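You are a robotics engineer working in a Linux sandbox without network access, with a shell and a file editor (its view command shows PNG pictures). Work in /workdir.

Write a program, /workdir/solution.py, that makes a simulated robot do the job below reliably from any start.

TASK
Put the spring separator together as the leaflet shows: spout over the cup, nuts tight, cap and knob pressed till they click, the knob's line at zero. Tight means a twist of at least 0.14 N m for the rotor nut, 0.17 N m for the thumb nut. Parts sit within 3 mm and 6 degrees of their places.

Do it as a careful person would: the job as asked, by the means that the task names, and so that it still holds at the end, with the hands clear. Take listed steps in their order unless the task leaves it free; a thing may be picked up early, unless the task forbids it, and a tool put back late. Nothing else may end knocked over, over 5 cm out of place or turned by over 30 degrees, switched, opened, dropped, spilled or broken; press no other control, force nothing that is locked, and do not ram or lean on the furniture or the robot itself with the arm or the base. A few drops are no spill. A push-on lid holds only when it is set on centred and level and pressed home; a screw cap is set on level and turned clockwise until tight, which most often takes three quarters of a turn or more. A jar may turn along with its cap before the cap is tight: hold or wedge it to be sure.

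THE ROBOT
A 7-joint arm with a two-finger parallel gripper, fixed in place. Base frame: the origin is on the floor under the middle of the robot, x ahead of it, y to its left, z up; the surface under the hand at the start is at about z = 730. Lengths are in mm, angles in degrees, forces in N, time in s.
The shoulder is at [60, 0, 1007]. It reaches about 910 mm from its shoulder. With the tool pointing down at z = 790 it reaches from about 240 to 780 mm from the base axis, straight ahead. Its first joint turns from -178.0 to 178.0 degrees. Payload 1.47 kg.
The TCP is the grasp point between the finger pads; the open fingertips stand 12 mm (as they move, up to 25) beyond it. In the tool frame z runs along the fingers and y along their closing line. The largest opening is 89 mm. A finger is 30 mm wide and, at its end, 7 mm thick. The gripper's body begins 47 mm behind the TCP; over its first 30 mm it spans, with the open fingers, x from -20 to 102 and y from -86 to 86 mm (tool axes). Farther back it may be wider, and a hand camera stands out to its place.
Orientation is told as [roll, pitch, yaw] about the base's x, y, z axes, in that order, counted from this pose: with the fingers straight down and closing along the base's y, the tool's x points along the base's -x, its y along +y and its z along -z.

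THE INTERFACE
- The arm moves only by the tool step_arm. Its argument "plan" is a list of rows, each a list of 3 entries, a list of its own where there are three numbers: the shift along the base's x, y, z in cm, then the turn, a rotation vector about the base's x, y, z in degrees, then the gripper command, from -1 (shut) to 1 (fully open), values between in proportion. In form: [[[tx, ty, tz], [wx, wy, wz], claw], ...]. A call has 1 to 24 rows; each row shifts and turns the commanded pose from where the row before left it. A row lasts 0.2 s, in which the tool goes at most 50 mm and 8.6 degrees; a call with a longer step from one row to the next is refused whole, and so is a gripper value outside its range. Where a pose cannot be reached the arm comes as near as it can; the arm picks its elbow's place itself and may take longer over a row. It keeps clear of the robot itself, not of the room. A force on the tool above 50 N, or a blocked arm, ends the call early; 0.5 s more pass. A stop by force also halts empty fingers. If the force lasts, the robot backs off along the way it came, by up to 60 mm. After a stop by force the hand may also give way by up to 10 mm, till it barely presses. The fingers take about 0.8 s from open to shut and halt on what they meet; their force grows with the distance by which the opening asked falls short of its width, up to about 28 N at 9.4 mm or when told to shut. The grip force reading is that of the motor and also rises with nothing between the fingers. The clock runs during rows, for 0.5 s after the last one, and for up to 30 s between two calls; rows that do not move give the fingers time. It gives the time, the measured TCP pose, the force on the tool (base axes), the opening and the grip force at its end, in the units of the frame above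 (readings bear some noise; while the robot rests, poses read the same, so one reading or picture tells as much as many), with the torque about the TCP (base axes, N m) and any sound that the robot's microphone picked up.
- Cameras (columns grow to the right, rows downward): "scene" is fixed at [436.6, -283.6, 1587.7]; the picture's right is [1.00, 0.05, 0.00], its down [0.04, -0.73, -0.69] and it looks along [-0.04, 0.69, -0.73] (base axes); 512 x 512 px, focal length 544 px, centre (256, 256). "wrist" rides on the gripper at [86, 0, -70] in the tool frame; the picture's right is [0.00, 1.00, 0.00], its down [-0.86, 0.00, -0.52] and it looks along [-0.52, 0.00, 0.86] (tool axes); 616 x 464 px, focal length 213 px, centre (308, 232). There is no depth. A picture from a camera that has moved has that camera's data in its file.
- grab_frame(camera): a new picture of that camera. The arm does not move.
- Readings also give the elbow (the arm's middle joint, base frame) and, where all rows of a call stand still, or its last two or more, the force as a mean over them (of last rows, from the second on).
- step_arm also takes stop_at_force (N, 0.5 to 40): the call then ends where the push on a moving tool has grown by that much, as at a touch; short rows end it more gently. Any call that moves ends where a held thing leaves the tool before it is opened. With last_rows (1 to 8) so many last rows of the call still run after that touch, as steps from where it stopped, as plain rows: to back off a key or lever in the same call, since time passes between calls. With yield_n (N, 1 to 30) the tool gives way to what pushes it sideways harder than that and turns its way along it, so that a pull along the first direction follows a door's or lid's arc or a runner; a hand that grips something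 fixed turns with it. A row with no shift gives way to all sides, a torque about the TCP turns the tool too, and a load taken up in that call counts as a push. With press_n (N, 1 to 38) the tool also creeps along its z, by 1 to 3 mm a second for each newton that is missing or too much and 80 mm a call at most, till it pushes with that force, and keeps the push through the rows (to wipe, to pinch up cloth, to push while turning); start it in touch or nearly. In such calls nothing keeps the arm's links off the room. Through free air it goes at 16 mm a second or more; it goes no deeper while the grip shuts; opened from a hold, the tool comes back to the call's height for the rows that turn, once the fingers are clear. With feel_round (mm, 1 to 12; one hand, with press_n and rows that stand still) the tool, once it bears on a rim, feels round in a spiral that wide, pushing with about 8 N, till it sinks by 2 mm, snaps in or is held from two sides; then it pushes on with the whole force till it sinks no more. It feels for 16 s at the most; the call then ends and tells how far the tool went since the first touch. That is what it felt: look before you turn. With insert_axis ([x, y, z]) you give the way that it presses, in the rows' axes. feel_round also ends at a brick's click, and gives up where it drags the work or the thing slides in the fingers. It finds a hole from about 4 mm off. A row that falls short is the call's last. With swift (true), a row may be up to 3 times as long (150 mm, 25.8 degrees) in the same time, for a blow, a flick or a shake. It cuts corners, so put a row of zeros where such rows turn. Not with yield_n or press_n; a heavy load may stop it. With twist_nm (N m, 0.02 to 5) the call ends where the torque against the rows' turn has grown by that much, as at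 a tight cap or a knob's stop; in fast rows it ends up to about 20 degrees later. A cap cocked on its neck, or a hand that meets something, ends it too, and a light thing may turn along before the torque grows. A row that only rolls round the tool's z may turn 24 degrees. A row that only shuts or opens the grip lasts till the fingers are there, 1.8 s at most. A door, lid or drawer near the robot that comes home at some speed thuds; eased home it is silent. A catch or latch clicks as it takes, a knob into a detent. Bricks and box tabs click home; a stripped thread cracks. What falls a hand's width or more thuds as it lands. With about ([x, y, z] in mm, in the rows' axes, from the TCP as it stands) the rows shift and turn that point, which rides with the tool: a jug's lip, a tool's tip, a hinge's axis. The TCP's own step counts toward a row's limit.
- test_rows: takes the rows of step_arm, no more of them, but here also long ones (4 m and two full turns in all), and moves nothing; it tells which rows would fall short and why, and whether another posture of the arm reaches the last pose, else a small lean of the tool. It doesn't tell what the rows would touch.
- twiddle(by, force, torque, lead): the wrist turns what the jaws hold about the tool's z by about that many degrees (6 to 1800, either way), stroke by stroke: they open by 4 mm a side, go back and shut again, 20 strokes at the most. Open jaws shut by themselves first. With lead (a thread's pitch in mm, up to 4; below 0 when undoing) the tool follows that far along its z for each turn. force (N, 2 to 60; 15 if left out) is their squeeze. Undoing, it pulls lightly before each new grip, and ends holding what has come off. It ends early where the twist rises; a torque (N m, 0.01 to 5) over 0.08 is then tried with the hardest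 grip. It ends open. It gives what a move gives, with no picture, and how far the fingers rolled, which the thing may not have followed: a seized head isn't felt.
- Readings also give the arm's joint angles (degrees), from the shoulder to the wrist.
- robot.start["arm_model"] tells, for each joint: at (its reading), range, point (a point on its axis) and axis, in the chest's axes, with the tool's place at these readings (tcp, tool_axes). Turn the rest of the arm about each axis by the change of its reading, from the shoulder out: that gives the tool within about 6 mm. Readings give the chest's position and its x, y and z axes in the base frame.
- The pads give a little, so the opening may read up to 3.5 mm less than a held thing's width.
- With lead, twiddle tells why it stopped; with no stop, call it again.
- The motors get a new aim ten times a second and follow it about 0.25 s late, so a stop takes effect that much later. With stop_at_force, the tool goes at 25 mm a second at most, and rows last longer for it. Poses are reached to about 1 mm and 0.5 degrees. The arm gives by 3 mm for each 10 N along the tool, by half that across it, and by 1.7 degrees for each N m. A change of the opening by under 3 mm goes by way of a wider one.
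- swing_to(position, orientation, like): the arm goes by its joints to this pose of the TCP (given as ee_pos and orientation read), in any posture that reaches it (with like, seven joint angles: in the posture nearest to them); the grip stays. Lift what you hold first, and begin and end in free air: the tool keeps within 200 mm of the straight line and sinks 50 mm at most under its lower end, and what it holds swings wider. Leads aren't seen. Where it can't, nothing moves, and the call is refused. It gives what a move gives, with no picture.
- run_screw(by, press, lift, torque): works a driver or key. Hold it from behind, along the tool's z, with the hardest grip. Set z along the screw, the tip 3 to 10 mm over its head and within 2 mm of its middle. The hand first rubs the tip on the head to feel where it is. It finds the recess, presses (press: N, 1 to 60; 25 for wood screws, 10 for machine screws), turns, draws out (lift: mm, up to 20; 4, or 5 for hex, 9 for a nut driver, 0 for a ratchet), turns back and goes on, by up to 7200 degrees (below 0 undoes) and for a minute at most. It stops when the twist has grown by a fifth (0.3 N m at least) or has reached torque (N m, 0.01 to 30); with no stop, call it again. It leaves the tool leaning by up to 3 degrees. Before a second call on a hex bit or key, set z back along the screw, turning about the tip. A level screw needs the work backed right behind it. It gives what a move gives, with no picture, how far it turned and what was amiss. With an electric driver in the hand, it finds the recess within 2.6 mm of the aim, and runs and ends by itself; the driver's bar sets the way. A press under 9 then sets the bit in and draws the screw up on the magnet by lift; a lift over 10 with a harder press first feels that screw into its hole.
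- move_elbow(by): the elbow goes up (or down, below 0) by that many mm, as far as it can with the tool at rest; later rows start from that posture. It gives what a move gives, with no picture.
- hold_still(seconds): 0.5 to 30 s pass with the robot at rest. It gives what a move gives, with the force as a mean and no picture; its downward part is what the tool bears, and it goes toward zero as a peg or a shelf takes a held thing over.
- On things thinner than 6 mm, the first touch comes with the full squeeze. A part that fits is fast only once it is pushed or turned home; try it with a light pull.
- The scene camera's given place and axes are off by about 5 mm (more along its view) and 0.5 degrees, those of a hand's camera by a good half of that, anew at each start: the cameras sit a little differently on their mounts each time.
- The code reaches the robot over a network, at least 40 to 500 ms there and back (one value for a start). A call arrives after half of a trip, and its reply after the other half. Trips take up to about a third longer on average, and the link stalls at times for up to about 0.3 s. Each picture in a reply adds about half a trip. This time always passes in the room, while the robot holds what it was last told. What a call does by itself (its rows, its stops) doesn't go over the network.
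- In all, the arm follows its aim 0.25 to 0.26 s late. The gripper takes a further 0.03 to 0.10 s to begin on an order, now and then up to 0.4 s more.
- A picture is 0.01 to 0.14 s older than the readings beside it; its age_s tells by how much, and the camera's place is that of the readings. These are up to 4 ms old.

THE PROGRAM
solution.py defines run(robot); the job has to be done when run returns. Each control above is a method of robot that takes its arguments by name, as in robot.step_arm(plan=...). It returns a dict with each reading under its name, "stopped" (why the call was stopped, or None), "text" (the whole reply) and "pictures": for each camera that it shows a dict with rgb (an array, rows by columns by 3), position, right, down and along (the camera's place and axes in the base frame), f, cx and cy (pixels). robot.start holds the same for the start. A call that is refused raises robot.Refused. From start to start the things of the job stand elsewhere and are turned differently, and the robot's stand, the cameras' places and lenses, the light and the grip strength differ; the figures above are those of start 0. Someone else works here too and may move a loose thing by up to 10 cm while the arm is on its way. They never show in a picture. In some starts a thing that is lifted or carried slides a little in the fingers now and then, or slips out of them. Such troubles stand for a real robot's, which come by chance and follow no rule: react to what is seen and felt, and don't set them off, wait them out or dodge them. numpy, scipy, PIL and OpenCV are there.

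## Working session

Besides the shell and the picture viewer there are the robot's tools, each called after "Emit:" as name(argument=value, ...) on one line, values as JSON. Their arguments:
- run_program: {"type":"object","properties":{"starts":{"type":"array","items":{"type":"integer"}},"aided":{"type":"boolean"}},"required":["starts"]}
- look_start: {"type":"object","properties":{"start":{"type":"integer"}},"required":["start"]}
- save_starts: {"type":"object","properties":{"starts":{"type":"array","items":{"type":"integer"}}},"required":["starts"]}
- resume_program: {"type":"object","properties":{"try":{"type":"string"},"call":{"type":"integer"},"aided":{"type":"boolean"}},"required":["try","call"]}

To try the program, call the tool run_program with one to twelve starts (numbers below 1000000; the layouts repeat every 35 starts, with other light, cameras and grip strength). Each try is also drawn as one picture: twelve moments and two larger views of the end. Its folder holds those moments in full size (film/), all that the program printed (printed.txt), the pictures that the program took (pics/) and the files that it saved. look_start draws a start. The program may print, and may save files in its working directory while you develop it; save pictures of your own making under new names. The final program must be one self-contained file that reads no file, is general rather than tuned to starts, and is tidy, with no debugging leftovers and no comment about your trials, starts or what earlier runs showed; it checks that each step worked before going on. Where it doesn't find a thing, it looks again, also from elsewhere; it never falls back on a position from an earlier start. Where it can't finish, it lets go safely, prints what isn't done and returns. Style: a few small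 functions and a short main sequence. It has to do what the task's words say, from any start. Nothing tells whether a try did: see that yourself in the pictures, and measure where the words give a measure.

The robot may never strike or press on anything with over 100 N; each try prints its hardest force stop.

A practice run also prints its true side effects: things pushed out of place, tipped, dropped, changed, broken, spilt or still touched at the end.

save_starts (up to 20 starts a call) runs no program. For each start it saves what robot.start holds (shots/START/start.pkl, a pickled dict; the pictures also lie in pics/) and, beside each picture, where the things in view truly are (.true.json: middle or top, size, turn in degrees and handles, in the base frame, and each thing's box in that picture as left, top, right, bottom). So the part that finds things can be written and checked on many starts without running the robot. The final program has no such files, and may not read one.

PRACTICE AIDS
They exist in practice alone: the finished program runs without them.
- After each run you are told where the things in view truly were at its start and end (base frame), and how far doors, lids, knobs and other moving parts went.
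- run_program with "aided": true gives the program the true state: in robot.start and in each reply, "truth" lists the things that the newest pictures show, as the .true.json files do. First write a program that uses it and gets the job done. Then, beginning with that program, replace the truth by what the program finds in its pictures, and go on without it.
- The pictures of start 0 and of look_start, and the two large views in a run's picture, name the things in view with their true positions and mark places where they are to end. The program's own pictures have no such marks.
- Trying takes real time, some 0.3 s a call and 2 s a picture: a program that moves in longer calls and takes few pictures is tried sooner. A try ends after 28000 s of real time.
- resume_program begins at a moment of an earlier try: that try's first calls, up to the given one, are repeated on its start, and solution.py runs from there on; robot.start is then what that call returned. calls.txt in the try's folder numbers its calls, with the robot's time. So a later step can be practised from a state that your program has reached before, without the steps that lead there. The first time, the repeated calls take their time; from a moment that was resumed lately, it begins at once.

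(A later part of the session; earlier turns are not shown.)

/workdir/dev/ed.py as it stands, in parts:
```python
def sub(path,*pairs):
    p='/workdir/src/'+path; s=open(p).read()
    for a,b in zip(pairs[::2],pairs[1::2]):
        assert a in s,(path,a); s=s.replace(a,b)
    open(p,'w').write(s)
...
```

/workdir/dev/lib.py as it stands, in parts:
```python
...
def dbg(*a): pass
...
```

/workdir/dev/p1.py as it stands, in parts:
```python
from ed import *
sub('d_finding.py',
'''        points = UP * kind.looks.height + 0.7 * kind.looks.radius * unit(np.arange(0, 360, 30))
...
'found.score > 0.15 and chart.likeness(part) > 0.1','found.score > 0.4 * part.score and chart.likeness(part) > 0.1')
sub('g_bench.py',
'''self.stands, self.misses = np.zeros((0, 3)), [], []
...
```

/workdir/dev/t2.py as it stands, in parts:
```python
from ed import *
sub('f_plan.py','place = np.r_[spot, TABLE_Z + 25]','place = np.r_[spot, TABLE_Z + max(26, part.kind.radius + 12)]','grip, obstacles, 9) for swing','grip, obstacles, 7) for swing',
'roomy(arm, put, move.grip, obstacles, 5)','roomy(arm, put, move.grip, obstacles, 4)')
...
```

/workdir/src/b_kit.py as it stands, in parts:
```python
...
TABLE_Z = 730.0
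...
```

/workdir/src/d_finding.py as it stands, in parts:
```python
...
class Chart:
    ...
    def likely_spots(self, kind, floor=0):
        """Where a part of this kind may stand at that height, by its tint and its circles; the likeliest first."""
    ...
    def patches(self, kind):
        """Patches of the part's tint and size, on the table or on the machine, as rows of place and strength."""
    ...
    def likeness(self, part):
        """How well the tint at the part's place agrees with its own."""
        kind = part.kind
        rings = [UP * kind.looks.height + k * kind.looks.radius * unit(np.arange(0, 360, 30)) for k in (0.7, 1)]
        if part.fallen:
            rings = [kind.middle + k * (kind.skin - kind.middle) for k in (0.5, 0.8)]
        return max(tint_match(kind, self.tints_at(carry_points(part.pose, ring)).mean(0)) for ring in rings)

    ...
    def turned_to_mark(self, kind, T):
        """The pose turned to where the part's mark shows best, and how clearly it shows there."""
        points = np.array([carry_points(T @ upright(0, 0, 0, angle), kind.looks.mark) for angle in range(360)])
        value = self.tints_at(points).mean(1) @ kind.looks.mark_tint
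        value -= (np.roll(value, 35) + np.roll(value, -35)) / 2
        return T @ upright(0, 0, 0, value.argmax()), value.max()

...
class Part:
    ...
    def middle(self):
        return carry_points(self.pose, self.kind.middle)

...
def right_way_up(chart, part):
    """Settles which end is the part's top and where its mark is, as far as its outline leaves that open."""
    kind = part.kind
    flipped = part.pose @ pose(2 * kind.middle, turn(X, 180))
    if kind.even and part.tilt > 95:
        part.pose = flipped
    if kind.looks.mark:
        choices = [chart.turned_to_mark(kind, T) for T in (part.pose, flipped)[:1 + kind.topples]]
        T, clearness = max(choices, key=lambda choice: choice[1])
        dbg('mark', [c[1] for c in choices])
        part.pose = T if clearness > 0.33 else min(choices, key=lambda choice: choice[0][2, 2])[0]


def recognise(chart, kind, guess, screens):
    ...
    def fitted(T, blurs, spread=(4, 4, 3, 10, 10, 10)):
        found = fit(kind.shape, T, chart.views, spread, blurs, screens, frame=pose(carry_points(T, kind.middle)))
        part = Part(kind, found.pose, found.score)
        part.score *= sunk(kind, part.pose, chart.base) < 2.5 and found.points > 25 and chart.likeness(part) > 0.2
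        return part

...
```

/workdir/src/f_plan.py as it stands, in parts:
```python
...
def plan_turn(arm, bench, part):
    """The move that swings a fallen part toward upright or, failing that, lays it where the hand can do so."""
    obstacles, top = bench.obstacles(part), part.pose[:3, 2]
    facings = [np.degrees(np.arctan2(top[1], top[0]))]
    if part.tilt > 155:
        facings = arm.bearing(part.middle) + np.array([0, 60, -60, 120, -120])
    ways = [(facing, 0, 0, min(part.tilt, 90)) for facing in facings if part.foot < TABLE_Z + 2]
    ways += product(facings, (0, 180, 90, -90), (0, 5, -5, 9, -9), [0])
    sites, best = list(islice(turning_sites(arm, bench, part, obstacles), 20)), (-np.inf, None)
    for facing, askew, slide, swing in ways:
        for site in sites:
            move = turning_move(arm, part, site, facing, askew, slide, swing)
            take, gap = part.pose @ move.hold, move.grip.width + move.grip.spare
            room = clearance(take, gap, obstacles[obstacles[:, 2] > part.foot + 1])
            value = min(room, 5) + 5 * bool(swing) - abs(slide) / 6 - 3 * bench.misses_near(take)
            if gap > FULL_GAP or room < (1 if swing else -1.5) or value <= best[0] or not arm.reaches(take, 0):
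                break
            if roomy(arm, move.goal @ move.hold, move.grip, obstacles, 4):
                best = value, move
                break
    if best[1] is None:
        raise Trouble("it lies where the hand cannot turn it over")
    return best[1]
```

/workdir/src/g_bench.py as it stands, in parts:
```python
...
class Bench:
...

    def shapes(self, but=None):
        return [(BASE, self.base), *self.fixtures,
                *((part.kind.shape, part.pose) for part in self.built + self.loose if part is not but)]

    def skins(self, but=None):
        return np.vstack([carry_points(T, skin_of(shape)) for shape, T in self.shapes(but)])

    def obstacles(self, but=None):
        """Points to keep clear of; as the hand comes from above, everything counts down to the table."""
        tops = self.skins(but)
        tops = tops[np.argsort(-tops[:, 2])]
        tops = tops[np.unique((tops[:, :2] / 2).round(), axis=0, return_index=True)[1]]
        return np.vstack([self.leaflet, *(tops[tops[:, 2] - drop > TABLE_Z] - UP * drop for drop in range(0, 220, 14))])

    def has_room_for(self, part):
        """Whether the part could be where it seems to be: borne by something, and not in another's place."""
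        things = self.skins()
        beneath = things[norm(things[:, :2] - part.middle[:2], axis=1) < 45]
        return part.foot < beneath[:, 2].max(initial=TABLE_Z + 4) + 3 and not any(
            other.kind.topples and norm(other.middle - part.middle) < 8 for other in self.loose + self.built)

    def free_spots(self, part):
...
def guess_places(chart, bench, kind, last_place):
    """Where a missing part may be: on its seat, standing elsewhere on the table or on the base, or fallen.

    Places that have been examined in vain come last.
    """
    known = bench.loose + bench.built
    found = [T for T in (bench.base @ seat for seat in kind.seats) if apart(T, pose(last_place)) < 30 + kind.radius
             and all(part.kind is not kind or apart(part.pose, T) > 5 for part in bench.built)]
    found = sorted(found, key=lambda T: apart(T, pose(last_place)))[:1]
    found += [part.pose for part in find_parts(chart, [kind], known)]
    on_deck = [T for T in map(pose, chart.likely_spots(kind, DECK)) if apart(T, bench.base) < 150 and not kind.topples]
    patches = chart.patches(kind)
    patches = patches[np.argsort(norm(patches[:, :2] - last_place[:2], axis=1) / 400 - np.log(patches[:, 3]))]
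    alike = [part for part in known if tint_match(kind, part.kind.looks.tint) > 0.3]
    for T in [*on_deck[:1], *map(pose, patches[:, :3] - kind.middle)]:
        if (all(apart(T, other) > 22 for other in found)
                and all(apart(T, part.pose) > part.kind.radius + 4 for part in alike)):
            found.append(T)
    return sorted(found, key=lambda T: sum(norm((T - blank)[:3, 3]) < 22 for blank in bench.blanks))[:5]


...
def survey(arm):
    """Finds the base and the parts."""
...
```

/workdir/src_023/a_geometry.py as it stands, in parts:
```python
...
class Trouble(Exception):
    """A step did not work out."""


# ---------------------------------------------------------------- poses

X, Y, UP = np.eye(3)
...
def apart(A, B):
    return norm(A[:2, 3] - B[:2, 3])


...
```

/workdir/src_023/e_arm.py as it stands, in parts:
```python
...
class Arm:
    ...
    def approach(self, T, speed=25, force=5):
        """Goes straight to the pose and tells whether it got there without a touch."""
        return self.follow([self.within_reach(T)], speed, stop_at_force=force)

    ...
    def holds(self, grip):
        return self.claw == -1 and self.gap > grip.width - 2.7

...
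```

```bash
cd /workdir && cat src/h_handling.py src/i_job.py
```

```text
# ---------------------------------------------------------------- handling one part

HOPS = sorted(((1.08 * (i + j % 2 / 2), 0.8 * j, 0) for i in range(-4, 5) for j in range(-2, 3)),
              key=lambda hop: np.hypot(hop[0], 1.68 * hop[1]))[:27]


@dataclass
class Held:
    """A part between the fingers; hold is the tool's pose in the part's frame."""
    part: Part
    grip: Grip
    hold: np.ndarray

    @property
    def pads(self):
        """Where the pads bear on the part, in the tool's frame."""
        return UP * (fingertip(self.grip.width) - 5)


def sight_part(bench, part, view):
    """Corrects the part's place and turn. A paddle may lean in its slot; the fingers will right it."""
    starts, spread = [part.pose], loose_spread(part.kind, 3)
    if part.kind is PADDLE:
        starts, spread = [part.pose @ pose(axes=turn(X, lean)) for lean in (0, -5, 5, -10, 10)], (1.5, 1.5, 0, 0, 0, 3)
    found = best_fit(part.kind.shape, starts, [view], spread, screens=bench.shapes(part), frame=part.pose)
    off = inv(part.pose) @ found.pose
    dbg('see', part.kind.name, off[:2, 3], yaw_of(off), tilt_of(off), found.score, part.score, found.points)
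    if found.score < 0.4 * part.score:
        raise Trouble("it is not where it was")
    part.pose = part.pose @ upright(*off[:3, 3], yaw_of(off))


def shut_on(arm, bench, grip):
    arm.open_to(0)
    dbg('gap', arm.gap, grip.width)
    if not -2.5 < arm.gap - grip.width < 3:
        bench.misses.append(arm.tool)
        raise Trouble("the fingers missed it")
    bench.misses, bench.blanks = [], []


def grasp(arm, bench, part, move):
    """Comes down on the part, looking twice on the way, and shuts the fingers on it."""
    kind, grip = part.kind, move.grip
    bench.strike_off(part)
    arm.open_to(grip.width + grip.spare)
    travel(arm, bench, part.pose @ raised(move.hold, kind.top + 20))
    for height in (kind.top - grip.low + 10, 0):
        sight_part(bench, part, arm.look())
        target = part.pose @ raised(move.hold, height)
        if not arm.approach(target) and arm.tool[2, 3] > target[2, 3] + 2:
            bench.misses.append(arm.tool)
            raise Trouble("the hand touched something on its way to it")
    shut_on(arm, bench, grip)
    view = arm.look()
    hold = inv(part.pose) @ view.tool
    held = Held(part, grip, hold @ pose(Y * (inv(hold) @ move.hold)[1, 3]))
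    if grip.side:
        refit_hold(held, view, (0.5, 0.5, 0.5, 1.5, 1.5, 5))
    follow_turn(held, view)
    return held


def follow_turn(held, view, screens=()):
    """Follows a part that has turned about its own axis between the pads."""
    if held.part.kind in (KNOB, ROTOR, LID):
        starts = [view.tool @ inv(held.hold) @ upright(0, 0, 0, angle) for angle in (0, -5, 5, -10, 10)]
        found = best_fit(held.part.kind.shape, starts, [view], (0.5, 0.5, 0, 0, 0, 3), screens=screens)
        dbg('turned', yaw_of(inv(starts[0]) @ found.pose), found.score)
        held.hold = inv(found.pose) @ view.tool


def refit_hold(held, view, spread, screens=(), drops=(0,)):
    """Fits the held part's pose; spread is given at the pads, along and about the tool's axes."""
    starts = [raised(view.tool @ inv(held.hold), -drop) for drop in drops]
    found = best_fit(held.part.kind.shape, starts, [view], spread, blurs=(3, 2, 1, 0.7), screens=screens,
                     frame=view.tool @ pose(held.pads))
    dbg('refit', (inv(view.tool) @ found.pose)[:3, 3] - inv(held.hold)[:3, 3], rotation_between(inv(held.hold), inv(view.tool) @ found.pose), found.score, found.points)
    held.hold = inv(found.pose) @ view.tool


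def watch_hold(arm, held, view, screens):
    """Checks that the part is still held and follows it if it has slid.

    One picture tells little along the line of sight, so that is left alone unless a slide shows across it.
    """
    kind = held.part.kind
    if not arm.holds(held.grip):
        raise Trouble("it has slipped out")
    believed = view.tool @ inv(held.hold)
    sight = carry_points(believed, UP * kind.looks.height) - view.camera[:3, 3]
    sight, closing = sight / norm(sight), view.tool[:3, 1]
    across = np.cross(closing, sight) / norm(np.cross(closing, sight))
    frame = pose(carry_points(view.tool, held.pads), np.c_[across, np.cross(sight, across), sight])
    found = fit(kind.shape, believed, [view], (4, 0.5, 0, 0, 0, 0), (3, 2, 1, 0.7), screens, frame)
    slide = norm(found.pose[:3, 3] - believed[:3, 3])
    dbg('slide', (inv(frame) @ found.pose @ inv(believed) @ frame)[:2, 3], found.score, found.points)
    if kind is not PADDLE and slide < 1:
        held.hold = inv(found.pose) @ view.tool
    if slide > 1 or held.grip.side:
        refit_hold(held, view, (3, 0.5, 3, 0.5 + bool(held.grip.side), 3, 2 * (kind.ways < 24)), screens,
                   drops=np.arange(0, kind.top - held.grip.low - 2, 5))
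    follow_turn(held, view, screens)


def lift(arm):
    if not arm.approach(raised(arm.aim, 12), force=10):
        raise Trouble("it did not come up")


def bring_over(arm, bench, held, goal, height):
    """Carries the part to that height above the goal, which is given in the base's frame."""
    lift(arm)
    carry(arm, bench, held, raised(bench.base @ goal @ held.hold, height + 20))
    arm.snapped = False
    for above in (8, 2):
        view = arm.look()
        watch_hold(arm, held, view, bench.shapes(held.part))
        dbg_truth(arm, bench, held)
        if not track_base(bench, view, [(held.part.kind.shape, view.tool @ inv(held.hold))]):
            raise Trouble("the base is not where it was")
        if not arm.approach(raised(bench.base @ goal @ held.hold, height + above)):
            raise Trouble("it touched something on its way down")


def lower(arm, target, deeper=5):
    """Goes gently down till it touches, at most to that much below the target; tells its height above the target."""
    for height in [*np.arange(arm.aim[2, 3] - target[2, 3] - 24, 2 - deeper, -24), -deeper]:
        if not arm.approach(raised(target, height), speed=6, force=3.5):
            break
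    return arm.tool[2, 3] - target[2, 3]


def insert(arm, held, goal, play):
    """Lowers the held part till it is at the goal, or till it is held from several sides.

    Where the part bears on a rim, it hops round and wriggles till it goes in.
    """
    aim, rim, knocks, across = goal, np.inf, 0, turn(UP, yaw_of(goal @ held.hold))
    while knocks < 3:
        height = lower(arm, aim @ held.hold)
        dbg('lowered', height, (inv(goal @ held.hold) @ arm.tool)[:2, 3])
        if height < play:
            return
        if height < rim - 1.5:
            rim, middle, hops, knocks = height, aim, zip(HOPS, cycle((1, -1, 0))), 0
        hop, way = next(hops, (None, 0))
        if hop is None:
            raise Trouble("it does not go in")
        aim = pose(across @ hop) @ middle @ upright(0, 0, 0, way * held.part.kind.wriggle)
        arm.follow([raised(arm.aim, 1.5), raised(aim @ held.hold, height + 1.5)], speed=10)
        knocks += norm(arm.reading["contact_force"][:2]) > 3.5


def press_home(arm, grip, target):
    """Presses the part down till it snaps; before each harder try the fingers take a fresh hold at the target."""
    for force in (14, 22, 30):
        if not arm.snapped:
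            arm.approach(raised(arm.aim, -3 - 0.3 * force), speed=4, force=force)
        if arm.snapped:
            return
        arm.open_to(grip.width + grip.spare)
        arm.follow([target], speed=20)
        arm.open_to(0)
    raise Trouble("it does not snap home")


def let_go(arm, grip):
    arm.open_to(grip.width + grip.spare)
    arm.approach(raised(arm.aim, 35))


def fit_at_seat(bench, part, views):
    """Fits the part to what stands on its seat or is caught above it."""
    starts = [raised(part.pose, height) for height in (0, 4, 8, part.kind.sink)]
    spread = (0.7, 0.7, 3, 0, 0, 0) if part.kind is PADDLE else (0.7, 0.7, 3, 1, 1, 8 * (part.kind.ways < 24))
    found = best_fit(part.kind.shape, starts, views, spread, screens=bench.shapes(part))
    dbg('SEATED', part.kind.name, (inv(part.pose) @ found.pose)[:3, 3], yaw_of(inv(part.pose) @ found.pose), tilt_of(found.pose), found.score, part.score, found.points)
    return found


def sits_right(part, found):
    off = inv(part.pose) @ found.pose
    return (found.points > 10 and found.score > 0.45 * part.score
            and norm(off[:3, 3]) < 2.9 and max(tilt_of(off), abs(yaw_of(off))) < 4)


def look_at_seat(arm, bench, part):
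    return [look_at(arm, bench, carry_points(inv(bench.base), part.pose[:3, 3]), 120, twist, 0) for twist in (60, -60)]


def check_seated(arm, bench, part):
    """Makes sure that the part is where it was put; in doubt, looks from two more sides."""
    views = [arm.look()]
    dbg_truth(arm, bench, part)
    if not sits_right(part, fit_at_seat(bench, part, views)):
        if not sits_right(part, fit_at_seat(bench, part, views + look_at_seat(arm, bench, part))):
            raise Trouble("it does not sit right")
    if part.kind.snap and not arm.snapped:
        raise Trouble("it has come off again")


# ---------------------------------------------------------------- nuts

STROKE = 240
SNUG, AMPLE, TWIST_NOISE = 0.12, 0.25, 0.035


class Nut:
    """A held nut on its thread; the hand swings round it, clockwise as the angle falls.

    left is how far the nut is still above its seat, going by the turns made.
    """

    def __init__(self, arm, move, left, obstacles):
        self.arm, self.grip, self.axis, self.left = arm, move.grip, move.goal[:3, 3], left
        self.home = self.start = move.goal @ move.hold
        high, low = (self.limit(way, obstacles) for way in (1, -1))
        self.last = max(low, min(0, high - STROKE, -STROKE / 2 - arm.twist(self.home)))
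        self.first = min(high, self.last + STROKE)
        self.angle, self.start, self.twists = 0.0, raised(arm.aim, -left), [0.0]
        dbg('range', self.first, self.last)
        if self.first - self.last < 20:
            raise Trouble("the hand has no room to turn it")

    def tool_at(self, angle, left):
        return pose(self.axis + UP * max(left, -0.3)) @ upright(0, 0, 0, angle) @ pose(-self.axis) @ self.start

    def limit(self, way, obstacles):
        for angle in way * np.arange(0, 300, 5.0):
            T = self.tool_at(angle + 5 * way, 0)
            if not self.arm.reaches(raised(T, self.left), 4) or clearance(T, self.grip.width + 7, obstacles) < 0.5:
                break
        return angle

    def swing(self, angle, step, lead=PITCH, **options):
        """Swings the hand to the angle by rows of that step, sinking by lead for each turn."""
        before, middle, tool = self.angle, (self.angle + angle) / 2, self.arm.tool
        turns = np.linspace(0, before - angle, 2 + int(abs(before - angle) / step))[1:]
        free = self.arm.follow([self.tool_at(before - t, self.left - lead * t / 360) for t in turns],
                               spin_rate=(step + 1.5) / ROW_TIME, settle=0, swift=step > 7, **options)
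        self.angle = middle + wrap(yaw_of(self.arm.tool) - yaw_of(self.start) - middle)
        self.left -= lead * (before - self.angle) / 360
        if lead and free:
            self.feel_axis(tool)
        return free

    def regrip(self):
        self.arm.open_to(self.grip.width + 7)
        self.start = self.home
        self.swing(self.first, 22, lead=0)
        self.arm.open_to(0)
        if not self.arm.holds(self.grip):
            raise Trouble("the fingers missed it")

    def feel_axis(self, before):
        """The nut leads the hand, so a wide swing from that pose shows where its axis truly is."""
        motion = self.arm.tool @ inv(before)
        if abs(yaw_of(motion)) > 50:
            pads = self.axis * UP + UP * (self.left + self.grip.low)
            axis = np.r_[np.linalg.solve(np.eye(2) - motion[:2, :2], carry_points(motion, pads)[:2]), self.axis[2]]
            dbg('axis', axis - self.axis)
            self.axis, self.home = axis, pose(axis - self.axis) @ self.home

    def run_down(self, height):
        """Screws on, stroke by stroke, till the nut is at that height or snug."""
        while self.swing(max(self.last, self.angle - 360 * (self.left - height) / PITCH), 15, twist_nm=SNUG):
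            if self.left < height + 0.05:
                break
            self.regrip()
        dbg('left', self.left)

    def bears(self, twist):
        """Turns on by small steps till the nut has borne more than the twist, amply or time and again."""
        fresh = []
        while self.angle - 6 > self.last and len(fresh) < (24 if max(fresh, default=0) > 0.1 else 4):
            self.swing(self.angle - 6, 6.5)
            lever = (self.arm.tool[:3, 3] - self.axis) / 1000
            fresh.append(self.arm.reading["wrist_torque"][2] + np.cross(lever, self.arm.reading["contact_force"])[2])
            self.twists.append(fresh[-1])
            dbg('twist', fresh[-1])
            margin = TWIST_NOISE if len(self.twists) < 48 else 0
            if min(self.twists[-2:]) > AMPLE or sum(felt > twist + margin for felt in self.twists) > 3:
                return True
        return False
# ---------------------------------------------------------------- the job

TRIES = 6


def set_down(arm, bench, held, spot):
    """Stands the held part at a pose on the table."""
    bring_over(arm, bench, held, inv(bench.base) @ spot, held.part.kind.stand + 4)
    arm.held = None
    insert(arm, held, spot, play=3)
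    let_go(arm, held.grip)
    bench.loose.append(Part(held.part.kind, spot, held.part.score))


def bring_nearer(arm, bench, part):
    """Moves a part that no one hold can take to its seat to where the hand has more choice."""
    spots = sorted(bench.free_spots(part),
                   key=lambda spot: abs(norm(spot - arm.shoulder[:2]) - 520) + 0.2 * norm(spot - part.pose[:2, 3]))
    move = plan_move(arm, bench, part, [upright(*spot, TABLE_Z) for spot in spots[:3]], ways=24)
    if move is None:
        bench.strike_off(part)
        raise Trouble("it is out of the hand's reach")
    arm.held = grasp(arm, bench, part, move)
    set_down(arm, bench, arm.held, move.goal)


def turn_over(arm, bench, part):
    """Brings a fallen part one move nearer to standing upright, and looks how it has come to rest."""
    bench.strike_off(part)
    move = plan_turn(arm, bench, part)
    tool = part.pose @ move.hold
    dbg('PLAN turn', part.kind.name, part.tilt, Part(part.kind, move.goal, 0).tilt, tilt_of(tool), tilt_of(move.goal @ move.hold), arm.twist(tool), arm.twist(move.goal @ move.hold), move.grip.width, move.goal[:3, 3])
    arm.open_to(move.grip.width + move.grip.spare)
    travel(arm, bench, raised(tool, 60))
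    arm.approach(raised(tool, 14))
    lower(arm, tool, deeper=1)
    arm.follow([raised(arm.aim, 0.6)], speed=10)
    shut_on(arm, bench, move.grip)
    held = Held(part, move.grip, inv(part.pose) @ arm.tool)
    lift(arm)
    carry(arm, bench, held, raised(move.goal @ held.hold, 20))
    lower(arm, move.goal @ held.hold)
    let_go(arm, move.grip)
    if not examine(arm, bench, part.kind, [move.goal]):
        raise Trouble("it is not where it was set down")


def choose_move(arm, bench, kind, seat):
    """A loose part of this kind and the move that takes it to the seat; if need be it is stood up or fetched first."""
    for _ in range(TRIES):
        parts = [part for part in bench.loose if part.kind is kind]
        parts.sort(key=lambda part: apart(part.pose, bench.base @ seat) > 4)
        fallen = [part for part in parts if part.fallen]
        if not parts:
            raise Trouble("it is nowhere to be seen")
        if fallen:
            turn_over(arm, bench, fallen[0])
            continue
        for part in parts:
            move = plan_move(arm, bench, part, [bench.base @ seat], kind.ways)
            if move:
                dbg('PLAN', kind.name, tilt_of(move.hold), move.grip.side, yaw_of(move.hold), arm.twist(part.pose @ move.hold), arm.twist(move.goal @ move.hold))
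                return part, move
        bring_nearer(arm, bench, parts[0])
    raise Trouble("no hold takes it to its seat")


def fit_part(arm, bench, kind, seat):
    """Sets a part of this kind on the seat. A nut stops a turn short of it, or it would tip what it clamps."""
    part, move = choose_move(arm, bench, kind, seat)
    goal = inv(bench.base) @ move.goal
    held = arm.held = grasp(arm, bench, part, move)
    if apart(part.pose, move.goal) > 4:
        left = kind.thread
        bring_over(arm, bench, held, goal, kind.sink)
    else:
        left = max(0, part.pose[2, 3] - move.goal[2, 3])
        arm.approach(raised(move.goal @ held.hold, left))
    move.goal = bench.base @ goal
    insert(arm, held, raised(move.goal, kind.thread + kind.snap), kind.play)
    part.pose, arm.held = raised(move.goal, PITCH * bool(kind.thread)), None
    if kind.snap:
        press_home(arm, move.grip, raised(move.goal @ move.hold, kind.snap))
    if kind.thread:
        Nut(arm, move, np.clip(left, 1.1 * PITCH, kind.thread), bench.obstacles(part)).run_down(PITCH)
    let_go(arm, move.grip)
    check_seated(arm, bench, part)
    bench.built.append(part)


def tighten(arm, bench, kind, seat):
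    """Turns the nut on this seat till it is tight."""
    nuts = [part for part in bench.built if part.kind is kind]
    part = min(nuts, key=lambda part: apart(part.pose, bench.base @ seat))
    move = plan_move(arm, bench, part, [bench.base @ seat], kind.ways)
    if move is None:
        raise Trouble("it is out of the hand's reach")
    left = part.pose[2, 3] - move.goal[2, 3]
    part.pose = raised(move.goal, left)
    dbg('PLAN tighten', kind.name, tilt_of(move.hold), arm.twist(move.goal @ move.hold))
    grasp(arm, bench, part, move)
    part.pose = move.goal = raised(part.pose, -left)
    nut = Nut(arm, move, left, bench.obstacles(part))
    for _ in range(10):
        nut.run_down(-4)
        nut.regrip()
        if nut.bears(kind.tight):
            let_go(arm, move.grip)
            return check_seated(arm, bench, part)
        if nut.left < -3.9:
            break
    raise Trouble("it does not get tight")


def leaflet_steps():
    """The steps in their order; of two nuts the first is tightened once more after the second."""
    for kind in LEAFLET_ORDER:
        yield from ((fit_part, kind, seat) for seat in kind.seats)
        if kind.thread:
            yield from ((tighten, kind, seat) for seat in kind.seats + kind.seats[:-1])


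def clear_hand(arm, bench):
    """Puts back what the hand still holds, or at least lowers it onto something, and lifts the hand clear."""
    held, arm.held = arm.held, None
    with suppress(Trouble):
        if held and arm.holds(held.grip):
            arm.approach(raised(arm.aim, held.part.kind.sink), force=10)
            return set_down(arm, bench, held, held.part.pose)
    with suppress(Trouble):
        if held and arm.holds(held.grip):
            lower(arm, raised(arm.aim, -250))
    arm.open_to(arm.gap + 8)
    arm.approach(raised(arm.aim, 35))


def recover(arm, bench):
    clear_hand(arm, bench)
    last_place = arm.tool[:3, 3]
    take_stock(arm, bench, [find_base(arm, bench)] + look_round(arm, bench), last_place)


def attempt(arm, bench, step, kind, seat):
    """Tries a step, after each mishap with a fresh look at everything; tells whether it worked."""
    for tries in range(TRIES):
        try:
            if tries:
                recover(arm, bench)
            step(arm, bench, kind, seat)
            return True
        except Trouble as trouble:
            print(f"{kind.name}: {trouble}")
            dbg('TROUBLE', trouble)
    return False


def assemble(arm, bench, steps):
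    """Works through the steps, striking off those that are done, and leaves the hand clear."""
    while steps and attempt(arm, bench, *steps[0]):
        steps.pop(0)
        dbg_checkpoint(arm, bench, steps)
    arm.deadline = arm.reading["time_s"] + 200
    clear_hand(arm, bench)
    look_at(arm, bench, (0, -60, 120))


def get_bearings(arm):
    for _ in range(TRIES):
        with suppress(Trouble):
            return survey(arm)
    raise Trouble("the base is not to be seen")


def run(robot):
    arm, steps = Arm(robot), list(leaflet_steps())
    try:
        bench = get_bearings(arm)
        dbg_checkpoint(arm, bench, steps)
        assemble(arm, bench, steps)
    except Trouble as trouble:
        print(trouble)
    undone = [f"{'tighten' if step is tighten else 'fit'} the {kind.name}" for step, kind, _ in steps]
    print("not done: " + ", ".join(undone) if undone else "the separator is together")
```

```bash
cd /workdir && cp -r src src_025 && cat dev/ed.py && cat > dev/e30.py <<'EOF'
from ed import *
sub('d_finding.py', "chart.likeness(part) > 0.2\n", "chart.likeness(part) > 0.28\n",
'''        choices = [chart.turned_to_mark(kind, T) for T in (part.pose, flipped)[:1 + kind.topples]]
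        T, clearness = max(choices, key=lambda choice: choice[1])
        dbg('mark', [c[1] for c in choices])
        part.pose = T if clearness > 0.33 else min(choices, key=lambda choice: choice[0][2, 2])[0]
''',
'''        choices = [chart.turned_to_mark(kind, T) for T in (part.pose, flipped)]
        T, clearness = choices[int(choices[1][1] > 1.05 * choices[0][1])]
        dbg('mark', [c[1] for c in choices])
        part.pose = T if clearness > 0.33 else min(choices, key=lambda choice: choice[0][2, 2])[0]
''')
sub('g_bench.py', "def shapes(self, but=None):", "def shapes(self, *but):",
"for part in self.built + self.loose if part is not but)]", "for part in self.built + self.loose if part not in but)]",
"def skins(self, but=None):", "def skins(self, *but):", "for shape, T in self.shapes(but)])", "for shape, T in self.shapes(*but)])",
"def obstacles(self, but=None):", "def obstacles(self, *but):", "tops = self.skins(but)", "tops = self.skins(*but)",
'''        things = self.skins()
        beneath = things[norm(things[:, :2] - part.middle[:2], axis=1) < 45]
        return part.foot < beneath[:, 2].max(initial=TABLE_Z + 4) + 3 and not any(
            other.kind.topples and norm(other.middle - part.middle) < 8 for other in self.loose + self.built)
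''',
'''        things = self.skins(*(other for other in self.loose if other.kind.top > 30))
        beneath = things[norm(things[:, :2] - part.middle[:2], axis=1) < 45]
        return part.foot < beneath[:, 2].max(initial=TABLE_Z + 4) + 3 and not any(
            other.kind.topples and norm(other.middle - part.middle) < max(8, other.kind.radius - 4)
            for other in self.loose + self.built)
''',
"    for T in [*on_deck[:1], *map(pose, patches[:, :3] - kind.middle)]:\n",
"    for T in [*on_deck[:1], *map(pose, patches[:, :3] - kind.middle)]:\n",
"norm((T - blank)[:3, 3]) < 22", "norm((T - blank)[:3, 3]) < 30")
sub('f_plan.py', '''    if best[1] is None:
        raise Trouble("it lies where''', '''    if best[1] is None:
        bench.blanks.append(part.pose)
        raise Trouble("it lies where''')
EOF
dev/py e30.py; diff -r src_025 src | head -60; cat dev/w5.py; ls runs 2>/dev/null | tail -3; ls
```

```text
def sub(path,*pairs):
    p='/workdir/src/'+path; s=open(p).read()
    for a,b in zip(pairs[::2],pairs[1::2]):
        assert a in s,(path,a); s=s.replace(a,b)
    open(p,'w').write(s)
def cut(path,a,b,new):
    p='/workdir/src/'+path; s=open(p).read(); i=s.index(a); j=s.index(b,i) if b else len(s)
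    open(p,'w').write(s[:i]+new+s[j:])
diff -r src_025/d_finding.py src/d_finding.py
220,221c220,221
<         choices = [chart.turned_to_mark(kind, T) for T in (part.pose, flipped)[:1 + kind.topples]]
<         T, clearness = max(choices, key=lambda choice: choice[1])
---
>         choices = [chart.turned_to_mark(kind, T) for T in (part.pose, flipped)]
>         T, clearness = choices[int(choices[1][1] > 1.05 * choices[0][1])]
231c231
<         part.score *= sunk(kind, part.pose, chart.base) < 2.5 and found.points > 25 and chart.likeness(part) > 0.2
---
>         part.score *= sunk(kind, part.pose, chart.base) < 2.5 and found.points > 25 and chart.likeness(part) > 0.28
diff -r src_025/f_plan.py src/f_plan.py
132a133
>         bench.blanks.append(part.pose)
diff -r src_025/g_bench.py src/g_bench.py
31c31
<     def shapes(self, but=None):
---
>     def shapes(self, *but):
33c33
<                 *((part.kind.shape, part.pose) for part in self.built + self.loose if part is not but)]
---
>                 *((part.kind.shape, part.pose) for part in self.built + self.loose if part not in but)]
35,36c35,36
<     def skins(self, but=None):
<         return np.vstack([carry_points(T, skin_of(shape)) for shape, T in self.shapes(but)])
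---
>     def skins(self, *but):
>         return np.vstack([carry_points(T, skin_of(shape)) for shape, T in self.shapes(*but)])
38c38
<     def obstacles(self, but=None):
---
>     def obstacles(self, *but):
40c40
<         tops = self.skins(but)
---
>         tops = self.skins(*but)
47c47
<         things = self.skins()
---
>         things = self.skins(*(other for other in self.loose if other.kind.top > 30))
50c50,51
<             other.kind.topples and norm(other.middle - part.middle) < 8 for other in self.loose + self.built)
---
>             other.kind.topples and norm(other.middle - part.middle) < max(8, other.kind.radius - 4)
>             for other in self.loose + self.built)
180c181
<     return sorted(found, key=lambda T: sum(norm((T - blank)[:3, 3]) < 22 for blank in bench.blanks))[:5]
---
>     return sorted(found, key=lambda T: sum(norm((T - blank)[:3, 3]) < 30 for blank in bench.blanks))[:5]
from lib import *
import time
for run,n in (('200',108),('201',584),('202',725),('203',330),('206',505),('207',677),('208',382),('205',228)):
    c=Case('024_start'+run); i=[k for k,e in enumerate(c.ex) if e[0]==n][0]; t=time.time()
    arm,bench,chart,part=c.examined(i); t1=time.time()
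    print(run,part.kind.name,part.middle.round(1),round(part.tilt),round(part.foot-730,1),round(part.score,2),round(chart.likeness(part),2),'%.1fs'%(t1-t),end=' ')
    try:
        if part.fallen:
            m=plan_turn(arm,bench,part); take=part.pose@m.hold; ob=bench.obstacles(part)
            print('w',round(m.grip.width,1),'slide',carry_points(inv(take),part.middle).round(1),'pitch',round(tilt_of(take)),'room',round(clearance(take,m.grip.width+9,ob[ob[:,2]>part.foot+1]),1),'%.1fs'%(time.time()-t1))
        else: print(plan_move(arm,bench,part,[bench.base@part.kind.seats[0]],part.kind.ways) is not None)
    except Trouble as e: print(e)
025_start217
025_start218
025_start219
dev
final_023.py
pics
runs
shots
solution.py
src
src_012
src_014
src_017
src_018
src_019
src_020
src_021
src_022
src_023
src_025
src_old
start0
v
```

```bash
cd /workdir && cat > dev/e31.py <<'EOF'
from ed import *
sub('g_bench.py', '''    patches = chart.patches(kind)
''', '''    rounds = [T for T in map(pose, chart.likely_spots(kind)) if all(apart(T, part.pose) > 40 for part in known)]
    patches = chart.patches(kind)
''', "for T in [*on_deck[:1], *map(", "for T in [*on_deck[:1], *rounds[:bool(kind.looks.mark)], *map(")
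sub('a_geometry.py', '''    """A step did not work out."""
''', '''    """A step did not work out."""


SETBACKS = (Trouble, ValueError)  # a picture that shows nothing of use leaves the fits without data
''')
sub('i_job.py', "except Trouble as trouble:", "except SETBACKS as trouble:", '''        with suppress(Trouble):
            return survey(arm)''', '''        with suppress(*SETBACKS):
            return survey(arm)''', '''    with suppress(Trouble):
        if held and arm.holds(held.grip):
            arm.approach(raised''', '''    with suppress(*SETBACKS):
        if held and arm.holds(held.grip):
            arm.approach(raised''')
EOF
dev/py e31.py; dev/build.sh full; timeout 500 dev/py w5.py
```

```text
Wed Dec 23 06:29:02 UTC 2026
200 cup [564.7 347.8 755.9] 86 0.2 0.55 0.42 2.8s w 43.8 slide [-0.  -0.2 13.1] pitch 0 room 18.4 0.2s
201 knob [549.4 324.6 741.9] 90 -0.1 0.64 0.86 2.9s w 24.2 slide [-5.7 -0.  23.7] pitch 32 room 8.9 0.7s
202 thumb nut [353.3 460.8 738.6] 179 0.4 0.67 0.83 2.6s w 24.6 slide [ 0.   0.  16.7] pitch 0 room 0.9 1.2s
203 paddle [284.4 354.3 731.5] 90 -0.6 0.72 0.99 3.6s w 17.2 slide [ 5.  -0.  22.9] pitch 0 room 5.6 0.3s
206 paddle [392.4 525.1 782.4] 90 50.2 0.61 0.85 3.6s w 27.8 slide [ 5.   0.  22.4] pitch 0 room 2.8 0.7s
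207 paddle [362.2 489.  783.5] 91 50.2 0.46 0.93 4.7s w 17.6 slide [-9.   0.  21.6] pitch 0 room 5.6 1.0s
208 paddle [527.9 461.  782.6] 92 49.7 0.6 0.97 4.7s w 27.9 slide [ 5.   0.  21.8] pitch 0 room -0.3 0.7s
205 rotor [524.8 480.9 811.4] 33 46.4 0.58 0.95 3.5s True
```

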